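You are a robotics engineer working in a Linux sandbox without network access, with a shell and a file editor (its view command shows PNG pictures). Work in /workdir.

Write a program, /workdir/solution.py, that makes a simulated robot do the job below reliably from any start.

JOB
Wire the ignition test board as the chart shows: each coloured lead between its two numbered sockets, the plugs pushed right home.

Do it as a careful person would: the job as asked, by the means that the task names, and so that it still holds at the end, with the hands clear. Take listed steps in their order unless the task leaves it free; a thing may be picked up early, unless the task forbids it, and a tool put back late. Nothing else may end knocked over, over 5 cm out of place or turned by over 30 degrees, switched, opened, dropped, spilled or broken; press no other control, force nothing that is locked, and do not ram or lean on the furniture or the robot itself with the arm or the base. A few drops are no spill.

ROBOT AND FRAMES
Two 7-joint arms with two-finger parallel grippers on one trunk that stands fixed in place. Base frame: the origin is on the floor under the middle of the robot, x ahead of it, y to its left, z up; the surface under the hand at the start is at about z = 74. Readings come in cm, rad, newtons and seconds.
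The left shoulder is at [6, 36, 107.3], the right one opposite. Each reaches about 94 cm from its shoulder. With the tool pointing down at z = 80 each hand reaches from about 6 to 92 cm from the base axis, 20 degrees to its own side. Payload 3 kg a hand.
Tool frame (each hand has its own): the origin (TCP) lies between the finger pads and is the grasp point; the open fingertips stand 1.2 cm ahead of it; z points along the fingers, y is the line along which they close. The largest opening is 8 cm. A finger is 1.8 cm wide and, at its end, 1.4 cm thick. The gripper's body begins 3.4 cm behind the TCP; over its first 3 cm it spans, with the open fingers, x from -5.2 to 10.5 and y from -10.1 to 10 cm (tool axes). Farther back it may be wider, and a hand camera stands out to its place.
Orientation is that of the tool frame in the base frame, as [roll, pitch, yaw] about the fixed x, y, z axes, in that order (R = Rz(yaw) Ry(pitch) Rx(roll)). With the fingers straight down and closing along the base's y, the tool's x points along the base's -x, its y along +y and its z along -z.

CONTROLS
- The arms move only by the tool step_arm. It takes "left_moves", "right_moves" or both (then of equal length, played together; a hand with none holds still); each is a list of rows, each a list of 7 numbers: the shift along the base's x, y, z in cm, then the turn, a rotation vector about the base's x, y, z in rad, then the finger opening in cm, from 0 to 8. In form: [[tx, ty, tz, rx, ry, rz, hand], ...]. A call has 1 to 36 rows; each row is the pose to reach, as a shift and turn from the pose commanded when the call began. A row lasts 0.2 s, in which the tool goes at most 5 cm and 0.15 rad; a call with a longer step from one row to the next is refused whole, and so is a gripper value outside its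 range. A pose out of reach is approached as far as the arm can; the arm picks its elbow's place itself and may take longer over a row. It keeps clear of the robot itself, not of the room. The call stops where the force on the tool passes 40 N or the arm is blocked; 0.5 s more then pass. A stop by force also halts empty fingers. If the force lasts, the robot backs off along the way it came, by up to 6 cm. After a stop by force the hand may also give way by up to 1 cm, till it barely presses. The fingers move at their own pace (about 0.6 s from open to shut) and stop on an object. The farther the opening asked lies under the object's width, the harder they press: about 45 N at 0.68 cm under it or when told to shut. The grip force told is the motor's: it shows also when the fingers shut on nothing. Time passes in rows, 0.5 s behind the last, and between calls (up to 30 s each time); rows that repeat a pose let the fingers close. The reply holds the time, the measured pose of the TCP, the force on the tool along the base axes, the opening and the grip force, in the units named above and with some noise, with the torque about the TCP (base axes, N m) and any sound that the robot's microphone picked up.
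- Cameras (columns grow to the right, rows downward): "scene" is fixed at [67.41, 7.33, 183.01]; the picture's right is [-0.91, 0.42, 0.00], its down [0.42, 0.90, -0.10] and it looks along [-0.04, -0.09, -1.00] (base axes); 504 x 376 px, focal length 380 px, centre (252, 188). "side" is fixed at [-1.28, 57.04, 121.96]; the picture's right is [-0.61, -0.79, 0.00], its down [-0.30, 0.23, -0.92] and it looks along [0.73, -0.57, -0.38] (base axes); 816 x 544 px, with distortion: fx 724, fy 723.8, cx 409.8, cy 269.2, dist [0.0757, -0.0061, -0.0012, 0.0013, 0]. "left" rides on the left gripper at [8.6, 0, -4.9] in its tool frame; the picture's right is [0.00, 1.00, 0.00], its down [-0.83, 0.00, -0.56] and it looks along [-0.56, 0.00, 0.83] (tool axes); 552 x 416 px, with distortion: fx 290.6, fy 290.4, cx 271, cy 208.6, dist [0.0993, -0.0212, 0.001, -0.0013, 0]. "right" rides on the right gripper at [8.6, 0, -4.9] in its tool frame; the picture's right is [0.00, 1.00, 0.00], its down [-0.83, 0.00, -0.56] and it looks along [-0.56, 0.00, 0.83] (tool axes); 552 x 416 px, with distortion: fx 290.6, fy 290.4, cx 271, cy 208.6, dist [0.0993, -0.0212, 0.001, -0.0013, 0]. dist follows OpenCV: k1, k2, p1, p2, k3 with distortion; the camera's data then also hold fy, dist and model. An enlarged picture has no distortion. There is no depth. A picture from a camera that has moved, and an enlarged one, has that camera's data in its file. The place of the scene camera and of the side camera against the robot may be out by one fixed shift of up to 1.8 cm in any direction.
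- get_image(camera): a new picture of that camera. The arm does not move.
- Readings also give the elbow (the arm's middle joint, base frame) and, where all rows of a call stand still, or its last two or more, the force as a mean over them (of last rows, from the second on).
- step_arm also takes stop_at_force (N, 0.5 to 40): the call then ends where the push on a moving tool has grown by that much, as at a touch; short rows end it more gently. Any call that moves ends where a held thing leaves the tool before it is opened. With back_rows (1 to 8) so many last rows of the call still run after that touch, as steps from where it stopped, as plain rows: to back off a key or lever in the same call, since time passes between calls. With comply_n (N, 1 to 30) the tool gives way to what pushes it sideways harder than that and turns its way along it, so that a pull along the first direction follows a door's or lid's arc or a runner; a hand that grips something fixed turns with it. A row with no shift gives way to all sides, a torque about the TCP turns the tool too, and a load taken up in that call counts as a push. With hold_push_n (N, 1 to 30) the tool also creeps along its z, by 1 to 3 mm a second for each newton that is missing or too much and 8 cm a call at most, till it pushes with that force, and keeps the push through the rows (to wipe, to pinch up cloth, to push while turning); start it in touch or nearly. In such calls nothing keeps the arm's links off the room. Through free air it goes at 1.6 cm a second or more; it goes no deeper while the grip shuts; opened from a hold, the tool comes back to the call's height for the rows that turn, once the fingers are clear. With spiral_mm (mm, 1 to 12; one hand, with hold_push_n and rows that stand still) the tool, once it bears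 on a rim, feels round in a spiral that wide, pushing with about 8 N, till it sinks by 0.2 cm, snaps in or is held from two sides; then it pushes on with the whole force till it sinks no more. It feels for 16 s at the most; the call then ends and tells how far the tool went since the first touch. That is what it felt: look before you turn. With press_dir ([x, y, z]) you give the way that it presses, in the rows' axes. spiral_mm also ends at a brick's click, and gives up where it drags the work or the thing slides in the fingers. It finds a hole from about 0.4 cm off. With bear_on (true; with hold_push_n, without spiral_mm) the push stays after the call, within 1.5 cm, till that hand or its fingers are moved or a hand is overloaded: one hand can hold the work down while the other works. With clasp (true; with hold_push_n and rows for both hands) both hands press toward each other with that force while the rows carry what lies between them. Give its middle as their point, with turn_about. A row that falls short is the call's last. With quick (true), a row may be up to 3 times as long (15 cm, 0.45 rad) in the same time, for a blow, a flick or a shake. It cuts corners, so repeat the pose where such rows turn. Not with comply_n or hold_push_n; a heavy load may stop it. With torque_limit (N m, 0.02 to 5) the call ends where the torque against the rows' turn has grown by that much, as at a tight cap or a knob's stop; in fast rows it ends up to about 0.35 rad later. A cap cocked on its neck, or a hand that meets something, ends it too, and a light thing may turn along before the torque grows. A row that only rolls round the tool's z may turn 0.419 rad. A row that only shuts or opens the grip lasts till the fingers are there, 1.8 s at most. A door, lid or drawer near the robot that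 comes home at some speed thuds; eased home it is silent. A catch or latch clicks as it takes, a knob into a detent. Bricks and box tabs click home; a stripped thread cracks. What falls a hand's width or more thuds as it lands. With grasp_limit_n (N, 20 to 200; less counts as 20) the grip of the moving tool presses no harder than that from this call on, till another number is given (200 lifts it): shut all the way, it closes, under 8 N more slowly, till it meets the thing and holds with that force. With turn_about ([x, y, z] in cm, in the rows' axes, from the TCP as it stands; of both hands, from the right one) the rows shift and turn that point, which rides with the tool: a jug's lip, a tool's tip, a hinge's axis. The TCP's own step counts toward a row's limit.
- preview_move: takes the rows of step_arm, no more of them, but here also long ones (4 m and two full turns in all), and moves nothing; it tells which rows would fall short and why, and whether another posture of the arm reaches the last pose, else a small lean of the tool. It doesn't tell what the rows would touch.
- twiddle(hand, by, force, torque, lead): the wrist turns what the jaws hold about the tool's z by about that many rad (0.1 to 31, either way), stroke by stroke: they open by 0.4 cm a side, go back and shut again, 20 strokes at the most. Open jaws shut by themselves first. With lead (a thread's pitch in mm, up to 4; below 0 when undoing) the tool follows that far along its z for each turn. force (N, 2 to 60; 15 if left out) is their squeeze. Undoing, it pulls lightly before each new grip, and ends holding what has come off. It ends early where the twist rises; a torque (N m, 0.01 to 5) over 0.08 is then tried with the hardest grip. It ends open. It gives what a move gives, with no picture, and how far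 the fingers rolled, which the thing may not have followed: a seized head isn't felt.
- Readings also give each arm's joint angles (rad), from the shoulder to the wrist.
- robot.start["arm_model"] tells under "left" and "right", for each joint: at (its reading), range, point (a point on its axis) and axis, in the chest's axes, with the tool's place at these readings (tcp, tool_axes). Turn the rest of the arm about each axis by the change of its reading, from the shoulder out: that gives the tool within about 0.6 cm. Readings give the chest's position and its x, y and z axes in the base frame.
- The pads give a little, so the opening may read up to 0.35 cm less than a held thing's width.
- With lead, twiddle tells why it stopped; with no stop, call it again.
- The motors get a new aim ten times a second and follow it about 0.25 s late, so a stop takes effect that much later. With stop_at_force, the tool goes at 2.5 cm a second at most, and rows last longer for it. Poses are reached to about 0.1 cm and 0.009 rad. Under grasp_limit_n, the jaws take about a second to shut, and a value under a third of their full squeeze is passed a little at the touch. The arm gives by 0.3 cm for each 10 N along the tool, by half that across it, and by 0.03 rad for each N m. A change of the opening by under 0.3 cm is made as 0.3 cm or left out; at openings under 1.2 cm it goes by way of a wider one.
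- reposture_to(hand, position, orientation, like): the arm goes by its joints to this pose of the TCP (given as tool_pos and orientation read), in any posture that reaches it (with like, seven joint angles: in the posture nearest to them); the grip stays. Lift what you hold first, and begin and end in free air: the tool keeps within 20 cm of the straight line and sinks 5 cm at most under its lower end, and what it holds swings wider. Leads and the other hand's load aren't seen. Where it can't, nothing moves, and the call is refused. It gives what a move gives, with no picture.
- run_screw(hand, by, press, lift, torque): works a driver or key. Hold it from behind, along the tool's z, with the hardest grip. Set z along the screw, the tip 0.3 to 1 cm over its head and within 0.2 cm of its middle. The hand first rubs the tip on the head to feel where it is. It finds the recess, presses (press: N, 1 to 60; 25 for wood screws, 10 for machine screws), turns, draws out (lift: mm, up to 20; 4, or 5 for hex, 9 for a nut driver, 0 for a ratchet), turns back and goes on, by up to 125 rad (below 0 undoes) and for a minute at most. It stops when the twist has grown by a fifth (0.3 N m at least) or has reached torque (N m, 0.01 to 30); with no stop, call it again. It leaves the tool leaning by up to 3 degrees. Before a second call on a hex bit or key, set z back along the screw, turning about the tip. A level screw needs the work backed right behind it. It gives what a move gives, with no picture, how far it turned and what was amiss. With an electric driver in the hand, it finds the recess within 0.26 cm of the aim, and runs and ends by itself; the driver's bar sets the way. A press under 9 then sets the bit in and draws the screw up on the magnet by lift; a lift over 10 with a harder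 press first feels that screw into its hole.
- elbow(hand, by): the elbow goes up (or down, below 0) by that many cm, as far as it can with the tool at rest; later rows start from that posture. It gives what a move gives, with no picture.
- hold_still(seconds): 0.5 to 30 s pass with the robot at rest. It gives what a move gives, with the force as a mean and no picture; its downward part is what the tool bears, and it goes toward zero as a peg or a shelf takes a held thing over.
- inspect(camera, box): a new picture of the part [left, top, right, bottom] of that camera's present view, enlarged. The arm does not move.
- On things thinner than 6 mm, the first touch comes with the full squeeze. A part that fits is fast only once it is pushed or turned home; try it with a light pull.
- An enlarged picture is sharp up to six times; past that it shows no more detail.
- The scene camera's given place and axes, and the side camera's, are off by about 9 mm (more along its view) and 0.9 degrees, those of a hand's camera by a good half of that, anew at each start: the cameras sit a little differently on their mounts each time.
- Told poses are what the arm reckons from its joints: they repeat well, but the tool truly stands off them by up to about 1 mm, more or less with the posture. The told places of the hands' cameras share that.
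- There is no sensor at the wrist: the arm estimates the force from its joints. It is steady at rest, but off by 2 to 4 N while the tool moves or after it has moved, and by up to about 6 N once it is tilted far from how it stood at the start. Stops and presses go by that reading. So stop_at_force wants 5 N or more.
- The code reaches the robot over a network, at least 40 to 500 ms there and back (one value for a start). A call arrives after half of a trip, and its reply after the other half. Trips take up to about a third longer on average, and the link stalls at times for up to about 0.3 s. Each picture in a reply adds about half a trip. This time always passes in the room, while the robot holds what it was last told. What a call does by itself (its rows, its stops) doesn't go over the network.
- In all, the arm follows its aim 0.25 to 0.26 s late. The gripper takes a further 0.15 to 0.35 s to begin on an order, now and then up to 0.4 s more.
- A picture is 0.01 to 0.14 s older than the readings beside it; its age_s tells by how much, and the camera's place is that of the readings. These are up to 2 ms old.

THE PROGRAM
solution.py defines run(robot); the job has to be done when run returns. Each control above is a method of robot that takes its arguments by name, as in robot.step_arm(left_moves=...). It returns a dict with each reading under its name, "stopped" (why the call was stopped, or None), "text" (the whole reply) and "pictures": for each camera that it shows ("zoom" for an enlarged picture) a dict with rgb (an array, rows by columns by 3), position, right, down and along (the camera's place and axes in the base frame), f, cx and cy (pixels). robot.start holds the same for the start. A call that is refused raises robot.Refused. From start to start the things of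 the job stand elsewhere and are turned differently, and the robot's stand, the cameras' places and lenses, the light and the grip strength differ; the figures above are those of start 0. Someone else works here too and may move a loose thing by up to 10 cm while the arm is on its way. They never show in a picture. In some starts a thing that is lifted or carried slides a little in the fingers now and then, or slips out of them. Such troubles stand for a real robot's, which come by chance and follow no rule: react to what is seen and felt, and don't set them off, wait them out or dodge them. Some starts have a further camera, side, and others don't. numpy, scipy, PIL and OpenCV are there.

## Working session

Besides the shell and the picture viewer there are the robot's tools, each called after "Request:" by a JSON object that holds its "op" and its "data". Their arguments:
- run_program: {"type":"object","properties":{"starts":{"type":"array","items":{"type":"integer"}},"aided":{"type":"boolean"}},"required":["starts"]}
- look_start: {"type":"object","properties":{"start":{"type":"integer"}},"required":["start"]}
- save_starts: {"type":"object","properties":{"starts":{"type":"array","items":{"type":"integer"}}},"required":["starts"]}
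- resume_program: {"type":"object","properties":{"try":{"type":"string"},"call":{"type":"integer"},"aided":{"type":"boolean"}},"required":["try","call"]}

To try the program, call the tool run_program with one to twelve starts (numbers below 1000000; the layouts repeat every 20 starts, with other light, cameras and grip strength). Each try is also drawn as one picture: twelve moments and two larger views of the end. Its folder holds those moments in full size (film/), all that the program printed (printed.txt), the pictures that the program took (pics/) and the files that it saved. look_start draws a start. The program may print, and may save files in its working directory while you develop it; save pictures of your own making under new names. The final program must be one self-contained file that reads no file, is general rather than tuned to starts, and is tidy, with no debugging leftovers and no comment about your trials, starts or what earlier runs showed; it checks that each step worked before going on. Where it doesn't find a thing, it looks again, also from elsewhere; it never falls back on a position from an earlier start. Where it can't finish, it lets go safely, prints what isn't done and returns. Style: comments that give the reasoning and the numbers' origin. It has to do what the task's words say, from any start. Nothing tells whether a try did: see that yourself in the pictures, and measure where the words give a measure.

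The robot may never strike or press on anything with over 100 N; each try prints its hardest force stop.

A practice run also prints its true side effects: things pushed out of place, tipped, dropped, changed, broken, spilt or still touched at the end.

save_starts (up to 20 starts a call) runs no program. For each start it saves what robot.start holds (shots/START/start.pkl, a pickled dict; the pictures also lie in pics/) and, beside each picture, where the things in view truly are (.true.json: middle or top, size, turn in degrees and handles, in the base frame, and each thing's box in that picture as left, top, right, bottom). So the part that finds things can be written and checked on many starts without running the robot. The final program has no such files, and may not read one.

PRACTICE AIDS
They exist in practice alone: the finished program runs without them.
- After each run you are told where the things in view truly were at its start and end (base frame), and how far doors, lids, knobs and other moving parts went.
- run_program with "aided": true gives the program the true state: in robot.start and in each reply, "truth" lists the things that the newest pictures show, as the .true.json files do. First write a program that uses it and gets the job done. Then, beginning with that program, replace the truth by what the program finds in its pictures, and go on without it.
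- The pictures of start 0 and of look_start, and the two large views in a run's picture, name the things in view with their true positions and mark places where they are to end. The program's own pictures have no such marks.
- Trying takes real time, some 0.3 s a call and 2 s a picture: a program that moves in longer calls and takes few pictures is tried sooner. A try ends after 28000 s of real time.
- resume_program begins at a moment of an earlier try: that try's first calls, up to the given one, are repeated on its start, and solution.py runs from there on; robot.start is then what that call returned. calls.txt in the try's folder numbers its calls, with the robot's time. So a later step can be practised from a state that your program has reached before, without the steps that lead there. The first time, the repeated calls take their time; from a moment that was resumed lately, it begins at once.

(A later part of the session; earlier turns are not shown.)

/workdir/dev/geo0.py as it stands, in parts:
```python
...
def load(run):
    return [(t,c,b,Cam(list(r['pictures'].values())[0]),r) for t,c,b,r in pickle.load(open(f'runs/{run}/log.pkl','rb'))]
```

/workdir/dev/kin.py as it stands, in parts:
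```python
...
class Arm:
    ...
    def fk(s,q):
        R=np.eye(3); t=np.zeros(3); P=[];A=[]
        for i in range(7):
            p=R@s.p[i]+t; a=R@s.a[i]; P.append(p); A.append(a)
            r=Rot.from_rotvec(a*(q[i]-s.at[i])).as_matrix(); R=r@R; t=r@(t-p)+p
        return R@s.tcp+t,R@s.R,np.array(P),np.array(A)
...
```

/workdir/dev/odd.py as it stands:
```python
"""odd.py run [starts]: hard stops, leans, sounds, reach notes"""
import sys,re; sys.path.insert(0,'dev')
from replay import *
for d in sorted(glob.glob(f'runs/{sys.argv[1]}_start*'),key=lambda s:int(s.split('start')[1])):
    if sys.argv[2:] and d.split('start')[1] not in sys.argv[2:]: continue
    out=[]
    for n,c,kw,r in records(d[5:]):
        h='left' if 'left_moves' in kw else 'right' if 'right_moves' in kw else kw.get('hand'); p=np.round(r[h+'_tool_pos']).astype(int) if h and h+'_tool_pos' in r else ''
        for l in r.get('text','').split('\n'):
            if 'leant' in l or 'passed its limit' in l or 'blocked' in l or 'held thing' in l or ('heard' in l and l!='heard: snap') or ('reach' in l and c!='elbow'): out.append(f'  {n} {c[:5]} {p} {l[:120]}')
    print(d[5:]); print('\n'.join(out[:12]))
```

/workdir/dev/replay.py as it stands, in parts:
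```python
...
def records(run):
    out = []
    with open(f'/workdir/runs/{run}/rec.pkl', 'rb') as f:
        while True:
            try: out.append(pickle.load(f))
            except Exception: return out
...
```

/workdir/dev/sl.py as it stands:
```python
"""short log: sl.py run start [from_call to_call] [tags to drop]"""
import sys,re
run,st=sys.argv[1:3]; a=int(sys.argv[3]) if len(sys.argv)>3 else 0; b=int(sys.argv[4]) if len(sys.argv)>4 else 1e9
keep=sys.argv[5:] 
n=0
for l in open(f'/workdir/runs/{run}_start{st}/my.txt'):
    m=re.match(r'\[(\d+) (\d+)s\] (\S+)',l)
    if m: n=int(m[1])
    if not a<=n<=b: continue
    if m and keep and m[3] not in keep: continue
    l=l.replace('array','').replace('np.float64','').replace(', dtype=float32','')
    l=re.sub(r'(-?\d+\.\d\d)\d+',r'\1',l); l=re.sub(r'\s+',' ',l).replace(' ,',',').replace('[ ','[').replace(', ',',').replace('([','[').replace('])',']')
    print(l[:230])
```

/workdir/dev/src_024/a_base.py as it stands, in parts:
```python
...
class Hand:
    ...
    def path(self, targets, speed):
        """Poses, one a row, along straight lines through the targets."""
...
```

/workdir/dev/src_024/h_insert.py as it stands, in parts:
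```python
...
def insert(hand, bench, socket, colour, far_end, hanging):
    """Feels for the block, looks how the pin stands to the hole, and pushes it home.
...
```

View /workdir/runs/024_start1059/film.png

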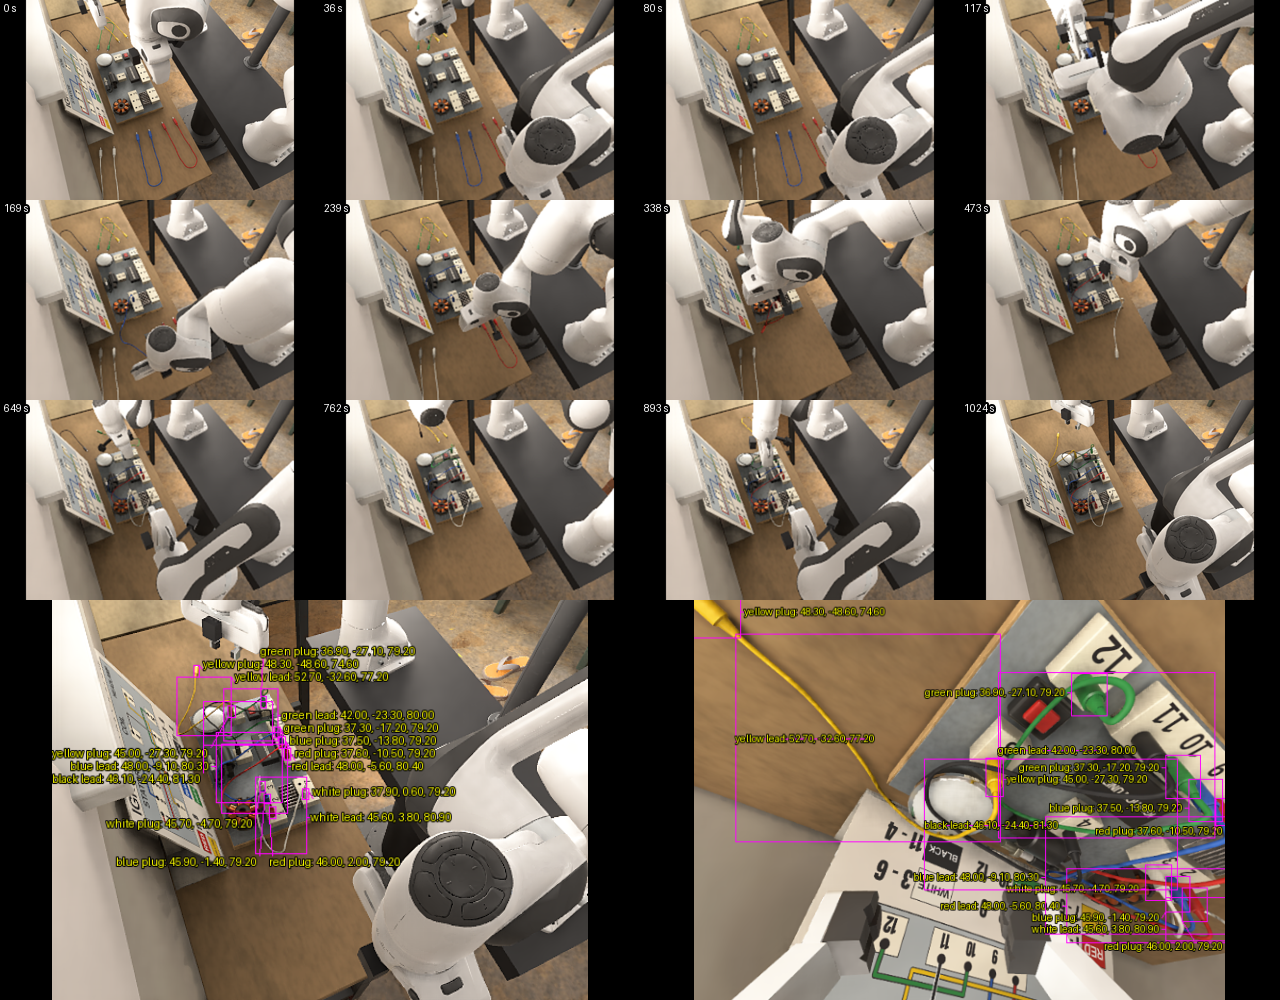

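```bash
cd /workdir && cat dev/jq.py; python3 - <<'E'
import pickle,numpy as np
np.set_printoptions(precision=2,suppress=True,linewidth=200)
f=open('runs/024_start1059/rec.pkl','rb')
while True:
    try: n,name,kw,r=pickle.load(f)
    except EOFError: break
    if n==0: print([j['range'] for j in r['arm_model']['right']['joints']] if 'joints' in r['arm_model']['right'] else r['arm_model']['right'])
    if n>=478 and 'right_joint angles' in r and n<530:
        t=[l for l in r['text'].splitlines() if 'reach' in l or 'heard' in l or 'stopp' in l]
        print(n,name,np.array(r['right_tool_pos']),np.array(r['right_joint angles']),np.array(r['right_elbow']),len(kw.get('right_moves',[])),[x[:140] for x in t])
E
```

```text
"""jq.py run_start hand from to : joint angles after each move of that hand"""
import sys; sys.path.insert(0,'dev')
from replay import *
from scipy.spatial.transform import Rotation as Rot
name,h=sys.argv[1:3]; R=records(name); last=None
for n,call,kw,r in R[int(sys.argv[3]):int(sys.argv[4])+1]:
    if h+'_moves' in kw or kw.get('hand')==h:
        q=np.array(r[h+'_joint angles'])
        if last is not None and abs(q-last).max()<.25 and call=='step_arm' and 'reach' not in r['text']: continue
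        last=q
        M=Rot.from_euler('xyz',r[h+'_orientation']).as_matrix(); yaw=np.degrees(np.arctan2(M[1,1],M[0,1]))-90
        print(n,call[:5],np.round(r[h+'_tool_pos']).astype(int),np.round(M[:,2],1),f'{(yaw+180)%360-180:.0f}',q.round(1),'REACH' if 'reach' in r['text'] else '')
{'at': [0.09739, -0.27594, 0.08186, 2.53684, 0.02897, 0.88, 0.15795], 'range': [[-2.86234, 2.86234], [-1.72788, 1.72788], [-2.86234, 2.86234], [0.10472, 3.03687], [-2.86234, 2.86234], [-0.57596, 3.12414], [-3.64774, 2.07694]], 'point': [[6.0, -36.0, 0.0], [6.0, -36.0, 0.0], [-2.57, -36.84, 30.4], [5.24, -35.4, 32.64], [39.62, -29.69, 14.54], [39.62, -29.69, 14.54], [48.31, -28.31, 3.84]], 'axis': [[0.0, 0.0, 1.0], [-0.0972, 0.9953, 0.0], [-0.2712, -0.0265, 0.9622], [-0.1751, 0.9843, -0.0223], [0.7612, 0.121, -0.6371], [-0.1569, 0.9876, 0.0001], [0.0001, 0.0001, -1.0]], 'slides': [False, False, False, False, False, False, False], 'tcp': [48.31, -28.31, -6.16], 'tool_axes': [[-1.0, 0.0004, -0.0001], [0.0004, 1.0, 0.0001], [0.0001, 0.0001, -1.0]]}
478 step_arm [ 46.73 -36.29 118.88] [ 0.42 -0.52 -0.34  2.25 -0.17  1.39 -1.42] [ -1.01 -42.11 138.6 ] 2 []
479 step_arm [ 46.75 -39.92 122.93] [ 0.03 -0.38 -0.39  2.12  0.6   1.65  0.91] [  1.61 -39.31 139.51] 16 []
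480 step_arm [ 46.75 -39.9  123.09] [-0.02 -0.37 -0.35  2.12  0.61  1.65  1.2 ] [  1.58 -38.82 139.51] 3 []
481 step_arm [ 46.77 -36.8  118.06] [ 0.02 -0.23 -0.52  2.31  1.04  1.8   0.94] [  5.9 -40.1 139.7] 6 []
482 step_arm [ 46.76 -36.8  118.08] [ 0.02 -0.23 -0.52  2.31  1.04  1.81  0.94] [  5.9 -40.1 139.7] 2 []
483 step_arm [ 46.76 -36.8  118.07] [ 0.02 -0.23 -0.52  2.31  1.04  1.81  0.94] [  5.9 -40.1 139.7] 0 []
484 step_arm [ 46.75 -36.83 118.05] [ 0.02 -0.23 -0.52  2.31  1.04  1.81  0.94] [  5.9 -40.1 139.7] 0 []
485 step_arm [ 44.54 -55.15 117.94] [ 0.12 -0.61 -0.49  2.37 -0.27  1.13 -0.05] [ -5.7  -41.3  137.31] 27 []
486 step_arm [ 45.1  -26.56  93.99] [ 0.29 -0.27 -0.06  2.82 -0.25  0.41  0.62] [  5.59 -36.6  140.  ] 25 []
487 step_arm [ 45.08 -26.55  82.22] [ 0.24  0.16 -0.14  2.75 -0.87  0.05  1.14] [ 19.09 -33.99 137.2 ] 6 []
488 step_arm [ 45.   -26.57  80.69] [ 0.32  0.23 -0.24  2.72 -1.    0.    1.27] [ 20.8  -33.1  136.31] 13 ["stopped in row 10 (right hand): the force on the tool changed by as much as was asked; the commanded pose now lies on the row's line, as far"]
490 step_arm [ 45.05 -26.59  81.17] [ 0.29  0.21 -0.21  2.73 -0.96  0.02  1.23] [ 20.28 -33.41 136.6 ] 1 []
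491 step_arm [ 45.11 -26.51  82.07] [ 0.25  0.17 -0.15  2.74 -0.88  0.04  1.15] [ 19.2  -33.89 137.1 ] 2 []
492 step_arm [ 45.09 -26.55  80.7 ] [ 0.32  0.23 -0.24  2.71 -1.    0.01  1.26] [ 20.8  -33.11 136.32] 12 ["stopped in row 9 (right hand): the force on the tool changed by as much as was asked; the commanded pose now lies on the row's line, as far "]
494 step_arm [ 45.09 -26.54  81.08] [ 0.3   0.21 -0.21  2.72 -0.96  0.02  1.23] [ 20.39 -33.38 136.5 ] 1 []
495 step_arm [ 45.05 -26.61  82.25] [ 0.24  0.16 -0.14  2.75 -0.87  0.05  1.14] [ 19.01 -33.99 137.22] 2 []
496 step_arm [ 45.09 -26.53  80.71] [ 0.3   0.23 -0.22  2.72 -0.96  0.    1.24] [ 20.81 -33.2  136.31] 13 ["stopped in row 10 (right hand): the force on the tool changed by as much as was asked; the commanded pose now lies on the row's line, as far"]
498 step_arm [ 45.08 -26.56  81.12] [ 0.28  0.21 -0.19  2.73 -0.93  0.02  1.21] [ 20.32 -33.51 136.5 ] 1 []
499 step_arm [ 45.   -28.27  81.94] [ 0.03  0.22 -0.09  2.73 -1.15 -0.13  0.75] [ 20.9  -36.32 136.4 ] 5 []
500 step_arm [ 44.9  -28.27  80.66] [ 0.34  0.28 -0.39  2.73 -1.12 -0.22  0.76] [ 22.3  -33.59 135.49] 13 ["stopped in row 8 (right hand): the force on the tool changed by as much as was asked; the commanded pose now lies on the row's line, as far "]
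502 step_arm [ 45.03 -28.25  81.09] [ 0.25  0.26 -0.3   2.72 -1.15 -0.19  0.78] [ 21.9  -34.49 135.78] 1 []
503 step_arm [ 44.6  -27.51  81.08] [ 0.34  0.26 -0.37  2.74 -1.11 -0.2   0.78] [ 21.7  -33.6  135.79] 2 []
504 step_arm [ 44.6  -27.51  81.08] [ 0.34  0.26 -0.37  2.74 -1.12 -0.21  0.78] [ 21.7  -33.6  135.79] 1 []
505 step_arm [ 44.74 -27.46  81.07] [ 0.33  0.26 -0.35  2.73 -1.12 -0.2   0.78] [ 21.81 -33.71 135.8 ] 1 []
506 step_arm [ 44.67 -27.47  79.97] [ 0.51  0.33 -0.52  2.74 -1.   -0.29  0.7 ] [ 22.89 -31.2  134.8 ] 10 ["stopped in row 10 (right hand): the force on the tool changed by as much as was asked; the commanded pose now lies on the row's line, as far"]
508 step_arm [ 44.95 -27.33  79.79] [-0.29  0.27  0.31  2.71 -0.87  0.05  0.52] [ 22.12 -38.17 135.61] 1 ['heard: snap']
509 step_arm [ 44.95 -27.33  79.79] [-0.28  0.27  0.31  2.71 -0.87  0.05  0.52] [ 22.09 -38.1  135.59] 10 ["stopped in row 5 (right hand): the force on the tool changed by as much as was asked; the commanded pose now lies on the row's line, as far "]
511 step_arm [ 44.46 -27.55  79.77] [-1.2   0.66  1.04  2.64 -2.1   0.37  1.39] [ 21.   -54.46 129.7 ] 2 []
512 step_arm [ 44.46 -27.54  79.78] [-1.2   0.67  1.05  2.64 -2.12  0.38  1.4 ] [ 20.9 -54.7 129.6] 10 ["stopped in row 5 (right hand): the force on the tool changed by as much as was asked; the commanded pose now lies on the row's line, as far "]
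514 step_arm [ 44.7  -27.46  81.22] [-1.14  0.52  1.04  2.65 -1.71  0.3   1.1 ] [ 20.6  -50.71 132.61] 3 ['heard: pop']
515 step_arm [ 44.93 -27.41  81.08] [-1.13  0.53  1.03  2.65 -1.71  0.3   1.1 ] [ 20.8  -50.79 132.4 ] 2 []
516 step_arm [ 44.8  -27.4   79.72] [-1.09  0.58  0.99  2.63 -1.77  0.34  1.16] [ 21.8  -51.59 131.2 ] 10 ['heard: snap', "stopped in row 9 (right hand): the force on the tool changed by as much as was asked; the commanded pose now lies on the row's line, as far "]
518 step_arm [ 44.91 -27.44  79.72] [-1.09  0.58  0.99  2.63 -1.77  0.34  1.15] [ 21.8  -51.59 131.2 ] 2 []
519 step_arm [ 42.52 -28.34  82.2 ] [-1.21  0.41  1.08  2.73 -1.68  0.23  1.1 ] [ 18.5 -48.5 134.7] 9 []
520 step_arm [ 41.85 -28.46  91.74] [ 1.54  0.33 -1.6   2.51 -2.27 -0.57  2.04] [ 14.6 -26.1 137.2] 20 []
521 step_arm [ 41.88 -28.61  92.22] [ 1.58  0.33 -1.63  2.51 -2.3  -0.57  2.08] [ 14.19 -26.21 137.4 ] 4 ['right hand out of reach, approached as far as the arm can: row 2 (row 2: joint 6, 7 at its end (1 is at the shoulder); short by 0.8 cm and 0']
522 step_arm [ 41.91 -28.6   92.19] [ 1.58  0.33 -1.63  2.51 -2.3  -0.57  2.08] [ 14.19 -26.21 137.4 ] 0 []
523 step_arm [ 41.91 -29.45  92.3 ] [ 1.52  0.29 -1.59  2.48 -2.38 -0.57  2.07] [ 14.69 -27.39 137.58] 13 ['right hand out of reach, approached as far as the arm can: row 1 (row 1: joint 6, 7 at its end (1 is at the shoulder); short by 0.8 cm and 0']
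524 step_arm [ 41.92 -29.42  92.28] [ 1.53  0.29 -1.59  2.48 -2.38 -0.57  2.07] [ 14.6  -27.4  137.59] 0 []
525 step_arm [ 41.91 -29.84  92.28] [ 1.5   0.27 -1.57  2.48 -2.42 -0.56  2.08] [ 14.9  -28.   137.68] 11 ['right hand out of reach, approached as far as the arm can: row 1 (row 1: joint 6, 7 at its end (1 is at the shoulder); short by 1.4 cm and 0']
526 step_arm [ 41.92 -29.85  92.28] [ 1.5   0.28 -1.56  2.48 -2.42 -0.57  2.08] [ 14.9  -28.   137.68] 0 []
527 step_arm [ 41.98 -30.21  92.39] [ 1.47  0.26 -1.54  2.46 -2.45 -0.57  2.06] [ 15.09 -28.4  137.78] 11 ['right hand out of reach, approached as far as the arm can: row 1 (row 1: joint 6, 7 at its end (1 is at the shoulder); short by 1.3 cm and 0']
528 step_arm [ 41.97 -30.24  92.38] [ 1.47  0.26 -1.54  2.46 -2.45 -0.57  2.06] [ 15.11 -28.4  137.7 ] 0 []
529 step_arm [ 41.99 -30.6   92.38] [ 1.45  0.25 -1.51  2.45 -2.49 -0.56  2.08] [ 15.19 -28.9  137.8 ] 11 ['right hand out of reach, approached as far as the arm can: row 1 (row 1: joint 6, 7 at its end (1 is at the shoulder); short by 1.4 cm and 0']
```

```bash
cd /workdir && cat dev/kin.py; cat dev/res.py; cat dev/replay.py | head -50; python3 dev/sl.py 024 1013 | grep -n -B14 -A14 "cannot reach" | cut -c1-200
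```

```text
import numpy as np,pickle
from scipy.spatial.transform import Rotation as Rot
S=pickle.load(open('/workdir/shots/0/start.pkl','rb'))
class Arm:
    def __init__(s,h,st=S):
        m=st['arm_model'][h]; s.at=np.array(m['at']); s.rng=np.array(m['range']); s.p=np.array(m['point'])+st['chest position']; s.a=np.array(m['axis']); s.a/=np.linalg.norm(s.a,axis=1)[:,None]
        s.tcp=np.array(m['tcp'])+st['chest position']; s.R=np.array(m['tool_axes']).T
    def fk(s,q):
        R=np.eye(3); t=np.zeros(3); P=[];A=[]
        for i in range(7):
            p=R@s.p[i]+t; a=R@s.a[i]; P.append(p); A.append(a)
            r=Rot.from_rotvec(a*(q[i]-s.at[i])).as_matrix(); R=r@R; t=r@(t-p)+p
        return R@s.tcp+t,R@s.R,np.array(P),np.array(A)
    def ik(s,p,R,q,like=None,it=100):
        q=np.array(q,float)
        for k in range(it):
            t,r,P,A=s.fk(q); e=np.r_[(p-t)/30,Rot.from_matrix(R@r.T).as_rotvec()]
            J=np.r_[np.cross(A,t-P).T/30,A.T]; Ji=J.T@np.linalg.inv(J@J.T+1e-4*np.eye(6)); dq=Ji@e
            if like is not None: dq+=(np.eye(7)-Ji@J)@(like-q)*.3
            dq*=min(1,.3/np.abs(dq).max()); q=np.clip(q+dq,s.rng[:,0],s.rng[:,1])
            if np.abs(dq).max()<1e-4: break
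        return q,np.linalg.norm(e)

def resumed(robot, run_name):
    import pickle
    o, ax, err, cream, co, cax = pickle.load(open(f'/workdir/runs/{run_name}/cal.pkl', 'rb'))
    start = dict(robot.start); start['pictures'] = {n: robot.get_image(camera=n)['pictures'][n] for n in ('left', 'right')}
    robot.start = start
    hands = [Hand(robot, "left", 1), Hand(robot, "right", -1)]
    hands[0].other, hands[1].other = hands[1], hands[0]
    for h in hands:
        h.mount_error, h.cream = err[h.name], cream[h.name]
        if h.width < 1.3: h.opening = 0
    pickle.dump((o, ax, err, cream, co, cax), open('cal.pkl', 'wb'))
    return hands, Bench(Frame(o, ax), Frame(co, cax))
"""Offline access to a recorded run."""
import pickle, glob, cv2, numpy as np, types, os
np.set_printoptions(precision=3, suppress=True, linewidth=170)
def module(*extra):
    m = types.ModuleType('sol'); src = ''.join(open(f).read() for f in sorted(glob.glob('/workdir/src/*.py')) + list(extra))
    open('/tmp/sol_%d.py'%os.getpid(), 'w').write(src)
    exec(compile(src, '/tmp/sol_%d.py'%os.getpid(), 'exec'), m.__dict__)
    m.note = lambda *a: print(*[round(float(v), 3) if isinstance(v, (float, np.floating)) else v for v in a]); m.true_plugs = lambda c: []
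    return m
def records(run):
    out = []
    with open(f'/workdir/runs/{run}/rec.pkl', 'rb') as f:
        while True:
            try: out.append(pickle.load(f))
            except Exception: return out
import functools
@functools.lru_cache(None)
def files(run):
    """call number -> number in the picture files' names"""
    nums = sorted({int(os.path.basename(f).split('_')[0]) for f in glob.glob(f'/workdir/runs/{run}/pics/*.png')})
    calls = [r[0] for r in records(run) if r[3].get('pictures')]
    if len(nums) > len(calls): nums = nums[len(nums) - len(calls):] if calls[0] else nums[:1] + nums[len(nums) - len(calls) + 1:]
    return dict(zip(calls, nums))
def pic_file(run, n):
    return glob.glob(f'/workdir/runs/{run}/pics/{files(run)[n]:03d}_*.png')[0]
def with_rgb(run, rec):
    n, name, kw, r = rec; r = dict(r)
    if r.get('pictures'):
        k = files(run)[n]
        r['pictures'] = {c: dict(p, rgb=cv2.imread(f'/workdir/runs/{run}/pics/{k:03d}_{c}.png')[..., ::-1].copy()) for c, p in r['pictures'].items()}
    return r
class End(BaseException): pass
class Replay:
    class Refused(Exception): pass
    def __init__(s, run):
        s.run = run; s.recs = records(run); s.start = with_rgb(run, s.recs[0]); s.n = 0; s.truth = None
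    def __getattr__(s, name):
        def f(**kw):
            s.n += 1
            if s.n >= len(s.recs) or s.recs[s.n][1] != name: raise End(f'{s.n} {name}')
            r = with_rgb(s.run, s.recs[s.n])
            if r.get('pictures'): s.truth = r.get('truth')
            return r
        return f
def view_at(m, run, recs, n, errors):
    """The View of call n, as the program would have built it."""
    _, name, kw, r = recs[n]; r = with_rgb(run, recs[n]); h = kw['camera']
    last = next(x[3] for x in recs[n::-1] if 'left_tool_pos' in x[3])
    hand = m.Hand.__new__(m.Hand); hand.name = h; hand.side = 1 if h == 'left' else -1; hand.reading = last; hand.mount_error = np.array(errors[h])
    v = m.View(list(r['pictures'].values())[0], hand); v.truth = r.get('truth'); v.reading = last
102-[273 582s] pin 0.4 [2.2 1.3 1.8] [-1.9 0.4 -2.3] 1.03 
103-[278 593s] regripped 1.1 [-4.5 2. -1. ] [5.2 1.1 -0.5] 0.02 
104-[280 598s] yaws 3 12 [(0.09,40),(0.52,30),(0.81,20),(0.89,10)] 14 
105-[283 606s] tip [-0.05 0.00 0. ] [0.03 -0.04 0.14] -0.14 0.75 0.69 1.1 [] 
106-[284 610s] body {'plain': 1.0} -0.19 
107-[289 616s] push True 0.94 [-0.05 -0.03 -0.94 ] 0.92 0.64 [1. 1.5 -0.5] 1.1 [] 
108-[295 633s] share right ['green','yellow','black'] 
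109-[296 635s] elbow left 21.19 7.17 [0.3,-0.56,-0.41,2.71,-0.26,0.96,0.10] 
110-[302 645s] plugs green [([44.48,-33.64,76.5,3.,0. ],[0.98,0.99]),([48.68,-36.26,72.,4.5,0. ],[0.98,0.98])] [0.99,0.98,0.99,0.98,0.92,0.91] [] 
111-[302 645s] grasps [((-0.32),0),((-0.32),1)] 0 
112-[302 645s] landing 11.5 0.00 
113-[304 650s] close [44.48 -33.63 76.12 2. 0. ] [0.98 0.99 1. ] [44.48 -33.63 74.72] [] 
114-[308 656s] picked -0.00 1.06 [44.49 -33.79 75.5 ] [0.7 2. -0.3] 
115-[312 665s] meet [46.83 -26.48 118.07] [] 
116:green lead: the left hand cannot reach [47. -26. 118.] 
117-[313 666s] TROUBLE [46.85 -28.91 118.86] 1.06 
118-[320 685s] unwind left [1.27,-0.87,-1.55,2.59,0.78,1.06,-0.66] 
119-[321 688s] near [0.61,-0.30,-0.42,2.66,-0.17,0.76,0.33] 
120-[322 690s] unwound [0.15,0.0,0.03,2.62,0.0,0.51,0.19] 0.07 
121-[328 702s] plugs green [([54.54,-39.16,312.75,1.5,0. ],[0.99,0.99]),([47.27,-38.33,237.75,10.5,0. ],[0.98,0.98])] [0.99,0.99,0.98,0.98,0.54,0.67] [] 
122-[328 702s] grasps [((-0.31),0),((-0.13),1)] 1 
123-[328 702s] landing 11.0 0.07 
124-[331 711s] close [47.28 -38.35 238.87 12.5 0.09] [0.99 0.96 0.93] [47.28 -38.35 75.03] [] 
125-[335 717s] picked 0.16 1.08 [47.37 -38.17 75.6 ] [2.1 -0.3 0.4] 
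126-[339 729s] elbow right -5.02 -4.98 [0.53,-0.48,-0.29,2.22,-0.13,1.37,-1.27] 
127-[341 732s] meet [46.83 -26.48 118.07] [] 
128-[343 736s] pin 0.9 [-2.6 3.8 -1.3] [1.4 0.1 -2.6] 1.08 
129-[346 740s] pin 0.46 [-1.7 4.1 -1.4] [0.6 0.3 1.7] 1.08 
130-[351 751s] regripped 1.1 [1.5 -0.5 -0.9] [-3.6 3.1 -0.8] 0.06 
```

```bash
cd /workdir && python3 dev/jq.py 024_start1013 left 270 345; python3 - <<'E'
import sys; sys.path.insert(0,'dev')
from replay import *
R=records('024_start1013')
for n in (296,297,311): print(n,R[n][1],{k:(v if k=='hand' or k=='by' else len(v)) for k,v in R[n][2].items()},[l[:400] for l in R[n][3]['text'].splitlines() if 'reach' in l or 'elbow' in l[:12]], R[n][3].get('left_joint angles'))
for n in (313,): print([l[:600] for l in R[n][3]['text'].splitlines() if 'reach' in l])
E
```

```text
274 step_ [45 16 97] [-0. -0. -1.] -91 [ 1.1 -0.2 -0.6  2.6 -0.2  0.8 -1. ] 
275 step_ [ 45  20 101] [-0.  -0.7 -0.7] 77 [ 0.8 -0.4 -0.6  2.7  0.8  0.8  0.9] 
276 step_ [ 45  20 101] [ 0.  -0.7 -0.7] 90 [ 0.8 -0.4 -0.6  2.7  0.8  0.8  1.2] 
277 step_ [45 16 96] [-0.  -1.  -0.2] 90 [ 0.9  0.1 -0.9  2.6  1.5  1.4  0.5] 
281 step_ [44  2 82] [ 0.2  0.1 -1. ] 40 [ 1.2  0.4 -0.5  2.4 -0.1  0.4  1.6] 
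292 step_ [41  1 92] [ 0.2  0.1 -1. ] 40 [ 1.3  0.1 -0.5  2.4 -0.3  0.6  1.7] 
295 step_ [ 42  40 102] [ 0. -0. -1.] 0 [ 0.9 -0.9 -0.9  2.7 -0.7  1.2  0.5] 
296 elbow [ 42  40 102] [ 0.  0. -1.] 0 [ 0.3 -0.6 -0.4  2.7 -0.3  1.   0.1] REACH
297 step_ [ 46  28 104] [-0. -1. -0.] -32 [ 1.3 -0.6 -1.6  2.6  1.   1.2 -0.8] 
311 step_ [ 47 -23 118] [-0. -1. -0.] -30 [ 2.9 -0.7 -1.7  1.9  1.8  0.4 -1. ] 
313 step_ [ 47 -23 118] [-0. -1. -0.] -44 [ 2.9 -0.8 -1.6  1.8  1.7  0.3 -1. ] REACH
315 step_ [ 46  27 104] [ 0. -1.  0.] 132 [ 1.3 -0.9 -1.6  2.6  0.8  1.1 -0.7] 
321 step_ [46 28 97] [-0. -0. -1.] -0 [ 0.6 -0.3 -0.4  2.7 -0.2  0.8  0.3] 
322 repos [48 28 89] [ 0.  0. -1.] -0 [0.2 0.  0.  2.6 0.  0.5 0.2] 
323 step_ [ 46  27 104] [ 0. -1.  0.] 114 [ 0.   0.  -0.4  2.5  1.3  1.8 -1. ] 
340 step_ [ 47 -23 118] [ 0. -1. -0.] -68 [ 0.6  0.2  0.3  1.9  2.1  0.8 -0.8] 
296 elbow {'hand': 'left', 'by': 25} ['left_elbow: [-3.0, 42.2, 138.09]', 'left hand out of reach, approached as far as the arm can: row 1', 'right_elbow: [-2.0, -32.09, 138.69]'] [0.3, -0.56, -0.412, 2.717, -0.264, 0.96, 0.101]
297 step_arm {'left_moves': 12} ['left_elbow: [8.62, 56.21, 132.81]', 'right_elbow: [-2.0, -32.09, 138.69]'] [1.281, -0.632, -1.566, 2.569, 0.953, 1.241, -0.796]
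311 step_arm {'left_moves': 13} ['left_elbow: [27.69, 33.8, 131.61]', 'right_elbow: [-1.09, -34.42, 139.09]'] [2.857, -0.653, -1.735, 1.857, 1.805, 0.394, -0.962]
['left hand out of reach, approached as far as the arm can: row 1 (row 1: joint 1 at its end (1 is at the shoulder); short by 0.5 cm and 0.0 rad)']
```

```bash
cd /workdir && cat > /tmp/a.py <<'E'
import sys; sys.path.insert(0,'dev')
from kin import *
np.set_printoptions(precision=1,suppress=True,linewidth=200)
A=Arm('right')
q0=np.array([1.58,0.33,-1.63,2.51,-2.3,-0.57,2.08])
def show(q1):
    for s in np.linspace(0,1,9):
        t,R,P,_=A.fk(q0+(q1-q0)*s); print('  ',t,R[:,2],P[3],P[5])
for name,q1 in (('unwind',[-.27,0,0,2.62,0,.52,-.27]),('home',[-.1,-.45,0,2.7,0,.9,-.1]),('high',[.1,-.4,0,2.4,0,1.14,.1])):
    print(name); show(np.array(q1))
E
python3 /tmp/a.py
python3 - <<'E'
import sys; sys.path.insert(0,'/workdir/dev')
from replay import *
import glob,os
# how often is the wrist near its singular posture / flipped?
for d in sorted(glob.glob('/workdir/runs/024_*')+glob.glob('/workdir/runs/020_*')):
    R=records(os.path.basename(d)); out=[]
    for h in ('left','right'):
        Q=np.array([r[h+'_joint angles'] for n,c,k,r in R if h+'_joint angles' in r]); N=[n for n,c,k,r in R if h+'_joint angles' in r]
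        i=Q[:,5].argmin(); out.append(f"{h[0]} q6min {Q[i,5]:.2f}@{N[i]} q5 {Q[i,4]:.1f} |q5|max {abs(Q[:,4]).max():.1f} |q1|max {abs(Q[:,0]).max():.1f} |q3| {abs(Q[:,2]).max():.1f} q4 {Q[:,3].max():.2f}")
    print(d[-13:],*out,sep=' | ')
E
```

```text
unwind
   [ 41.8 -28.5  92.1] [ 0.2  0.1 -1. ] [ 14.1 -26.2 137.4] [ 43.5 -36.  113.2]
   [ 46.3 -28.1  90.5] [ 0.4  0.1 -0.9] [ 16.2 -27.9 137.3] [ 43.4 -37.7 110.6]
   [ 50.5 -29.6  89.8] [ 0.4  0.  -0.9] [ 17.6 -30.  137.2] [ 43.  -39.2 108.8]
   [ 53.7 -32.9  89.6] [ 0.5 -0.1 -0.9] [ 18.2 -32.2 137.3] [ 42.5 -40.5 107.6]
   [ 55.3 -37.1  89.6] [ 0.4 -0.2 -0.9] [ 18.2 -34.2 137.5] [ 41.9 -41.6 107.1]
   [ 55.1 -41.4  89.5] [ 0.3 -0.2 -0.9] [ 17.6 -36.  137.8] [ 41.3 -42.6 107.2]
   [ 53.4 -45.   89.3] [ 0.2 -0.2 -1. ] [ 16.6 -37.3 138.2] [ 40.7 -43.5 107.8]
   [ 50.7 -47.1  89.1] [ 0.1 -0.1 -1. ] [ 15.3 -38.  138.5] [ 40.  -44.4 108.7]
   [ 47.8 -47.6  89. ] [ 0. -0. -1.] [ 13.9 -38.2 138.9] [ 39.3 -45.2 109.7]
home
   [ 41.8 -28.5  92.1] [ 0.2  0.1 -1. ] [ 14.1 -26.2 137.4] [ 43.5 -36.  113.2]
   [ 46.5 -27.1  90.9] [ 0.4  0.1 -0.9] [ 15.7 -29.4 137.8] [ 43.1 -37.1 110.7]
   [ 50.8 -28.   91.3] [ 0.5  0.1 -0.9] [ 15.9 -32.6 138.2] [ 42.4 -37.9 109.7]
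   [ 53.8 -30.6  92.8] [ 0.5 -0.  -0.9] [ 14.9 -35.6 138.7] [ 41.6 -38.4 110.1]
   [ 54.8 -34.2  94.6] [ 0.5 -0.1 -0.9] [ 12.8 -37.9 139.2] [ 40.7 -38.8 111.5]
   [ 53.8 -37.7  96.5] [ 0.4 -0.2 -0.9] [  9.9 -39.2 139.6] [ 39.6 -39.1 113.9]
   [ 51.  -40.1  98.2] [ 0.2 -0.2 -1. ] [  6.4 -39.3 139.8] [ 38.1 -39.4 116.6]
   [ 47.2 -40.8  99.7] [ 0.1 -0.1 -1. ] [  2.9 -38.  139.7] [ 36.4 -39.3 119.3]
   [ 43.2 -39.7 100.9] [-0.  0. -1.] [ -0.3 -35.4 139.3] [ 34.6 -38.9 121.6]
high
   [ 41.8 -28.5  92.1] [ 0.2  0.1 -1. ] [ 14.1 -26.2 137.4] [ 43.5 -36.  113.2]
   [ 48.3 -26.5  91.8] [ 0.4  0.1 -0.9] [ 15.5 -28.9 137.7] [ 44.1 -36.  111.7]
   [ 54.2 -26.8  93.4] [ 0.5  0.  -0.8] [ 15.9 -31.8 138.1] [ 44.6 -35.7 111.6]
   [ 58.3 -28.9  96.1] [ 0.6 -0.1 -0.8] [ 15.2 -34.4 138.6] [ 44.8 -35.5 112.9]
   [ 60.1 -32.   99.2] [ 0.5 -0.2 -0.8] [ 13.5 -36.6 139.1] [ 44.8 -35.2 115.4]
   [ 59.5 -34.8 102.2] [ 0.4 -0.3 -0.9] [ 11.  -38.1 139.5] [ 44.3 -35.  118.8]
   [ 56.8 -36.  105.1] [ 0.3 -0.3 -0.9] [  8.  -38.7 139.8] [ 43.3 -34.7 123. ]
   [ 52.9 -35.  107.8] [ 0.1 -0.2 -1. ] [  4.6 -38.1 139.9] [ 41.6 -34.  127.2]
   [ 48.3 -31.8 110.5] [ 0.  0. -1.] [  1.3 -36.5 139.6] [ 39.5 -32.6 131.1]
020_start1012 | l q6min -0.04@132 q5 0.6 |q5|max 2.4 |q1|max 2.0 |q3| 1.6 q4 2.90 | r q6min -0.05@584 q5 -0.8 |q5|max 2.2 |q1|max 1.6 |q3| 2.2 q4 2.98
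020_start1015 | l q6min 0.02@220 q5 0.7 |q5|max 2.3 |q1|max 1.4 |q3| 1.7 q4 2.89 | r q6min -0.12@375 q5 -0.5 |q5|max 2.0 |q1|max 2.2 |q3| 2.5 q4 2.97
020_start1017 | l q6min -0.03@138 q5 0.6 |q5|max 2.4 |q1|max 2.1 |q3| 1.6 q4 2.88 | r q6min -0.10@528 q5 1.8 |q5|max 2.2 |q1|max 1.6 |q3| 2.3 q4 2.97
020_start1028 | l q6min 0.03@134 q5 0.3 |q5|max 2.3 |q1|max 1.7 |q3| 1.7 q4 2.84 | r q6min -0.13@501 q5 -0.1 |q5|max 2.1 |q1|max 1.8 |q3| 1.8 q4 3.04
020_start1038 | l q6min 0.15@217 q5 0.3 |q5|max 2.3 |q1|max 1.2 |q3| 1.8 q4 2.72 | r q6min 0.03@465 q5 -0.5 |q5|max 2.0 |q1|max 2.6 |q3| 2.2 q4 2.88
020_start1039 | l q6min 0.08@146 q5 0.0 |q5|max 2.3 |q1|max 1.6 |q3| 1.8 q4 2.73 | r q6min -0.04@411 q5 -1.0 |q5|max 2.0 |q1|max 1.3 |q3| 1.2 q4 2.97
024_start1000 | l q6min 0.21@27 q5 -0.2 |q5|max 2.2 |q1|max 1.4 |q3| 2.1 q4 2.72 | r q6min 0.29@319 q5 -0.3 |q5|max 1.8 |q1|max 0.7 |q3| 0.7 q4 2.72
024_start1001 | l q6min -0.02@134 q5 0.6 |q5|max 2.3 |q1|max 1.9 |q3| 1.6 q4 2.91 | r q6min -0.08@334 q5 -0.2 |q5|max 2.2 |q1|max 2.0 |q3| 2.6 q4 2.99
024_start1002 | l q6min 0.13@231 q5 0.7 |q5|max 2.3 |q1|max 1.6 |q3| 1.7 q4 2.73 | r q6min 0.04@424 q5 -0.4 |q5|max 2.0 |q1|max 2.3 |q3| 1.6 q4 2.93
024_start1003 | l q6min 0.05@135 q5 0.1 |q5|max 2.4 |q1|max 1.6 |q3| 2.4 q4 2.77 | r q6min -0.29@479 q5 -0.5 |q5|max 2.1 |q1|max 2.9 |q3| 2.3 q4 2.96
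024_start1004 | l q6min 0.30@27 q5 -0.2 |q5|max 2.1 |q1|max 1.3 |q3| 2.0 q4 2.72 | r q6min 0.19@469 q5 -0.4 |q5|max 1.9 |q1|max 0.5 |q3| 0.6 q4 2.72
024_start1005 | l q6min 0.01@157 q5 -0.6 |q5|max 2.0 |q1|max 2.5 |q3| 1.8 q4 2.89 | r q6min 0.11@370 q5 -0.1 |q5|max 2.2 |q1|max 1.6 |q3| 2.4 q4 2.72
024_start1006 | l q6min 0.11@150 q5 -0.5 |q5|max 2.2 |q1|max 1.6 |q3| 1.5 q4 2.75 | r q6min 0.08@374 q5 0.2 |q5|max 2.1 |q1|max 1.7 |q3| 2.5 q4 2.77
024_start1007 | l q6min -0.13@235 q5 0.4 |q5|max 2.2 |q1|max 1.9 |q3| 2.6 q4 3.02 | r q6min 0.00@544 q5 -0.1 |q5|max 2.4 |q1|max 1.3 |q3| 2.3 q4 2.88
024_start1009 | l q6min 0.18@133 q5 -0.3 |q5|max 2.2 |q1|max 1.4 |q3| 1.7 q4 2.72 | r q6min 0.08@378 q5 0.1 |q5|max 2.0 |q1|max 0.7 |q3| 0.9 q4 2.73
024_start1011 | l q6min 0.05@133 q5 0.4 |q5|max 2.4 |q1|max 1.3 |q3| 1.5 q4 2.87 | r q6min -0.03@331 q5 -0.0 |q5|max 2.2 |q1|max 1.7 |q3| 2.4 q4 2.94
024_start1013 | l q6min 0.12@132 q5 0.2 |q5|max 2.2 |q1|max 2.9 |q3| 1.7 q4 2.88 | r q6min 0.04@440 q5 -1.0 |q5|max 2.1 |q1|max 1.2 |q3| 1.1 q4 2.97
024_start1059 | l q6min 0.03@225 q5 0.2 |q5|max 2.5 |q1|max 1.3 |q3| 1.8 q4 2.84 | r q6min -0.58@531 q5 -2.5 |q5|max 2.7 |q1|max 1.6 |q3| 1.6 q4 2.98
```

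```bash
cd /workdir && python3 - <<'E'
import sys; sys.path.insert(0,'/workdir/dev')
from replay import *
import glob,os
for d in sorted(glob.glob('/workdir/runs/024_*')):
    R=records(os.path.basename(d))
    for n,c,k,r in R[1:]:
        if r.get('stopped') and 'stop_at_force' not in k:
            h='left' if 'left_moves' in k else 'right'
            print(d[-4:],n,c,h,str(r['stopped'])[:150])
            for m in range(n-2,n+3):
                _,c2,k2,r2=R[m]
                if h+'_tool_pos' in r2: print('     ',m,c2,{a:(len(b),np.round(b[-1],2)) if a.endswith('moves') else b for a,b in k2.items()},r2[h+'_tool_pos'],r2[h+'_width'],r2[h+'_contact_force'],bool(r2['stopped']))
E
python3 dev/odd.py 024 | cut -c1-200 | head -120
```

```text
1000 477 step_arm right stopped in row 1 (right hand): the force on the tool passed its limit at 40 N (the readings are from after the stop); the commanded pose is now the me
      475 step_arm {'stop_at_force': 10, 'right_moves': (6, array([-0.05,  0.01, -1.58,  0.  ,  0.  ,  0.  ,  5.47]))} [82.32, -37.88, 75.46] 5.5 [-0.3, -2.6, 1.6] False
      476 step_arm {'stop_at_force': 8, 'right_moves': (7, array([ 0.03,  0.03, -0.6 , -0.  , -0.  ,  0.  ,  5.47]))} [82.39, -37.85, 75.25] 5.5 [1.2, -0.7, 1.5] True
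      477 step_arm {'right_moves': (2, array([0., 0., 0., 0., 0., 0., 0.]))} [82.34, -37.8, 75.26] 0.64 [1.4, -1.8, 2.1] True
      478 step_arm {'right_moves': (1, array([0. , 0. , 0.1, 0. , 0. , 0. , 0. ]))} [82.34, -37.82, 75.35] 0.18 [1.2, -1.5, 2.5] False
      479 step_arm {'right_moves': (2, array([0., 0., 0., 0., 0., 0., 0.]))} [82.33, -37.82, 75.34] 0.18 [1.2, -1.5, 2.5] False
1002 214 step_arm left stopped in row 1 (left hand): the force on the tool passed its limit at 40 N (the readings are from after the stop); the commanded pose is now the mea
      212 step_arm {'stop_at_force': 10, 'left_moves': (6, array([-0.01, -0.05, -1.69,  0.  ,  0.01, -0.  ,  5.47]))} [67.16, 26.42, 75.36] 5.51 [-0.2, 1.4, 3.3] False
      213 step_arm {'stop_at_force': 8, 'left_moves': (6, array([ 0.  ,  0.03, -0.51, -0.  , -0.  , -0.  ,  5.47]))} [67.19, 26.36, 75.23] 5.51 [-2.6, 0.4, 8.5] False
      214 step_arm {'left_moves': (2, array([0., 0., 0., 0., 0., 0., 0.]))} [67.22, 26.52, 75.22] 0.18 [-1.1, -0.1, 2.9] True
      215 step_arm {'left_moves': (1, array([0. , 0. , 0.1, 0. , 0. , 0. , 0. ]))} [67.29, 26.44, 75.31] 0.18 [-0.9, 0.6, 0.9] False
      216 step_arm {'left_moves': (2, array([0., 0., 0., 0., 0., 0., 0.]))} [67.3, 26.45, 75.3] 0.18 [-0.9, 0.7, 0.6] False
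1011 463 step_arm right stopped in row 1 (right hand): the force on the tool passed its limit at 40 N (the readings are from after the stop); the commanded pose is now the me
      461 step_arm {'stop_at_force': 10, 'right_moves': (6, array([-0.03,  0.09, -1.59,  0.  ,  0.  ,  0.  ,  3.  ]))} [46.84, -37.2, 75.41] 2.96 [0.0, -0.1, 0.0] False
      462 step_arm {'stop_at_force': 8, 'right_moves': (7, array([ 0.03, -0.07, -0.6 , -0.  ,  0.  , -0.  ,  3.  ]))} [46.84, -37.27, 75.22] 2.96 [-0.5, -0.6, 0.4] True
      463 step_arm {'right_moves': (2, array([0., 0., 0., 0., 0., 0., 0.]))} [46.79, -37.27, 75.23] 2.57 [-1.1, -0.8, 2.8] True
      464 step_arm {'right_moves': (1, array([0. , 0. , 0.1, 0. , 0. , 0. , 0. ]))} [46.77, -37.27, 75.32] 0.23 [-0.1, -0.8, -1.3] False
      465 step_arm {'right_moves': (2, array([0., 0., 0., 0., 0., 0., 0.]))} [46.77, -37.27, 75.32] 0.23 [-0.2, -0.8, -1.3] False
024_start1000
  477 step_ [ 82 -38  75] stopped in row 1 (right hand): the force on the tool passed its limit at 40 N (the readings are from after the stop); th
024_start1001

024_start1002
  214 step_ [67 27 75] stopped in row 1 (left hand): the force on the tool passed its limit at 40 N (the readings are from after the stop); the
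024_start1003

024_start1004

024_start1005

024_start1006

024_start1007

024_start1009

024_start1011
  290 step_ [45  6 80] stopped in row 7 (left hand): the force on the tool passed its limit at 40 N (the readings are from after the stop); the
  463 step_ [ 47 -37  75] stopped in row 1 (right hand): the force on the tool passed its limit at 40 N (the readings are from after the stop); th
024_start1013
  313 step_ [ 47 -23 118] left hand out of reach, approached as far as the arm can: row 1 (row 1: joint 1 at its end (1 is at the shoulder); short
024_start1059
  514 step_ [ 45 -27  81] heard: pop
  521 step_ [ 42 -29  92] right hand out of reach, approached as far as the arm can: row 2 (row 2: joint 6, 7 at its end (1 is at the shoulder); s
  523 step_ [ 42 -29  92] right hand out of reach, approached as far as the arm can: row 1 (row 1: joint 6, 7 at its end (1 is at the shoulder); s
  525 step_ [ 42 -30  92] right hand out of reach, approached as far as the arm can: row 1 (row 1: joint 6, 7 at its end (1 is at the shoulder); s
  527 step_ [ 42 -30  92] right hand out of reach, approached as far as the arm can: row 1 (row 1: joint 6, 7 at its end (1 is at the shoulder); s
  529 step_ [ 42 -31  92] right hand out of reach, approached as far as the arm can: row 1 (row 1: joint 6, 7 at its end (1 is at the shoulder); s
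  531 step_ [ 42 -31  92] right hand out of reach, approached as far as the arm can: row 1 (row 1: joint 6, 7 at its end (1 is at the shoulder); s
  533 step_ [ 42 -32  93] right hand out of reach, approached as far as the arm can: row 1 (row 1: joint 6, 7 at its end (1 is at the shoulder); s
  535 step_ [ 42 -32  93] right hand out of reach, approached as far as the arm can: row 1 (row 1: joint 6, 7 at its end (1 is at the shoulder); s
  537 step_ [ 42 -32  93] right hand out of reach, approached as far as the arm can: row 1 (row 1: joint 6, 7 at its end (1 is at the shoulder); s
  539 step_ [ 42 -33  93] right hand out of reach, approached as far as the arm can: row 1 (row 1: joint 6, 7 at its end (1 is at the shoulder); s
  543 step_ [ 42 -33  93] right hand out of reach, approached as far as the arm can: row 1 (row 1: joint 6, 7 at its end (1 is at the shoulder); s
```

```bash
cd /workdir && python3 dev/sl.py 024 1011 275 300 | cut -c1-160; echo; python3 dev/sl.py 024 1009 | grep -B7 -A9 "under the" | cut -c1-200; echo; python3 dev/sl.py 024 1000 150 170| cut -c1-160; grep -c "push False" runs/024_*/my.txt; grep -c "cord grasp" runs/024_*/my.txt;  grep -c "tip None" runs/024_*/my.txt
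```

```text
[275 525s] regripped 1.12 [1.2 1.1 -2.8] [2.6 0. -2.6] 0.04 
[277 530s] yaws 3 12 [(0.11,40),(0.55,30),(0.81,20),(0.9,10)] 14 
[280 538s] tip [0.13 0.02 -0. ] [-0.05 0.08 0.24] -0.24 1.62 0.5 1.12 [] 
[281 540s] body {'plain': 1.0} -0.32 
[286 545s] push False 0.66 [-0.08 0.00 -0.67 ] 0.66 0.68 [-3.2 2.2 5. ] 1.12 [] 
[291 551s] push True 1.02 [-0.06 -0.00 -0.78 ] 0.86 0.50 [-4.8 3. 2.5] 1.12 [] 
[297 567s] share right ['green','yellow','black'] 
[298 569s] elbow left 21.69 3.64 [0.10,-0.52,-0.21,2.71,-0.12,0.94,-0.00] 

[355 727s] tip [0.08 0.07 0. ] [0.01 0.01 0.24] -0.24 0.25 0.59 1.12 [] 
[356 730s] body {'green': 1.0} -1.44 
[361 735s] push True 0.92 [0.02 0.00 -0.92 ] 0.90 0.59 [1.2 -0.4 1.9] 1.12 [] 
[370 753s] plugs yellow [([49.1,-29.66,159.75,0.,0. ],[0.77,0.86]),([50.42,-28.19,162.75,3.,0. ],[0.82,0.79])] [0.82,0.81,0.81,0.82,0.52,0.49,0.47,0.47] [] 
[370 753s] grasps [((0.09),0),((0.10),1)] 0 
[370 753s] landing 11.0 0.0 
[372 759s] close [49.08 -29.60 159. 0. 0. ] [0.79 0.86 1. ] [49.08 -29.60 74.59] [] 
yellow lead: something was under the fingers 
[380 772s] TROUBLE [49.18 -29.63 75.48] 5.88 
[386 782s] plugs yellow [([49.13,-29.66,159.,-3.,0. ],[0.95,0.95]),([52.28,-27.94,170.25,3.,0. ],[0.94,0.92])] [0.95,0.93,0.93,0.95,0.87,0.67,0.47,0.52] [] 
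[386 782s] grasps [((-0.22),0)] 1 
[386 782s] landing 11.0 0.0 
[388 787s] close [49.11 -29.59 158.25 0. 0. ] [0.94 0.92 1. ] [49.11 -29.59 74.59] [] 
yellow lead: something was under the fingers 
[398 803s] TROUBLE [49.25 -29.66 75.47] 5.28 
[404 813s] plugs yellow [([49.15,-29.67,159.,-3.,0.12],[0.95,0.95]),([52.35,-25.63,156.75,3.,0.09],[0.95,0.94])] [0.95,0.95,0.95,0.95,0.71,0.7,0.47,0.47] [] 
[404 813s] grasps [((-0.28),0),((-0.14),1)] 2 
[404 813s] landing 11.0 0.0 
[404 813s] cord grasp -0.02 ((23.59),3.0) 
[409 827s] cord [55.62 -32.35 75.44] ((-29.99),(0.0)) 75.25 0.2 [-1.2 -1. 1.1] 
[418 846s] plugs yellow [([49.1,-24.65,135.,-7.5,0.06],[0.94,0.95]),([49.39,-45.69,168.,3.,0. ],[0.89,0.91])] [0.94,0.94,0.9,0.9,0.94,0.53,0.47,0.48] [] 
[418 846s] grasps [((-0.29),1),((-0.01),0)] 0 
[418 846s] landing 11.0 0.0 

[151 293s] tip [0.08 -0.01 -0. ] [0.10 -0.07 0.20] -0.20 1.0 0.60 1.1 [] 
[152 295s] body {'red': 1.0} -1.31 
[157 300s] push True 0.95 [0.02 -0.03 -0.96 ] 0.92 0.62 [-5.1 2.4 23. ] 1.1 [] 
[161 310s] CAUGHT [60.25 10.81 91.8 ] 
[164 319s] retaken 1.12 [0. -0.03 -0.05] [0.5 0.4 0.2] 
runs/024_start1000/my.txt:0
runs/024_start1001/my.txt:0
runs/024_start1002/my.txt:3
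runs/024_start1003/my.txt:1
runs/024_start1004/my.txt:0
runs/024_start1005/my.txt:0
runs/024_start1006/my.txt:0
runs/024_start1007/my.txt:0
runs/024_start1009/my.txt:0
runs/024_start1011/my.txt:1
runs/024_start1013/my.txt:0
runs/024_start1059/my.txt:3
runs/024_start1000/my.txt:2
runs/024_start1001/my.txt:1
runs/024_start1002/my.txt:1
runs/024_start1003/my.txt:0
runs/024_start1004/my.txt:0
runs/024_start1005/my.txt:1
runs/024_start1006/my.txt:1
runs/024_start1007/my.txt:2
runs/024_start1009/my.txt:2
runs/024_start1011/my.txt:2
runs/024_start1013/my.txt:2
runs/024_start1059/my.txt:1
runs/024_start1000/my.txt:0
runs/024_start1001/my.txt:0
runs/024_start1002/my.txt:3
runs/024_start1003/my.txt:0
runs/024_start1004/my.txt:1
runs/024_start1005/my.txt:0
runs/024_start1006/my.txt:3
runs/024_start1007/my.txt:0
runs/024_start1009/my.txt:0
runs/024_start1011/my.txt:0
runs/024_start1013/my.txt:0
runs/024_start1059/my.txt:7
```

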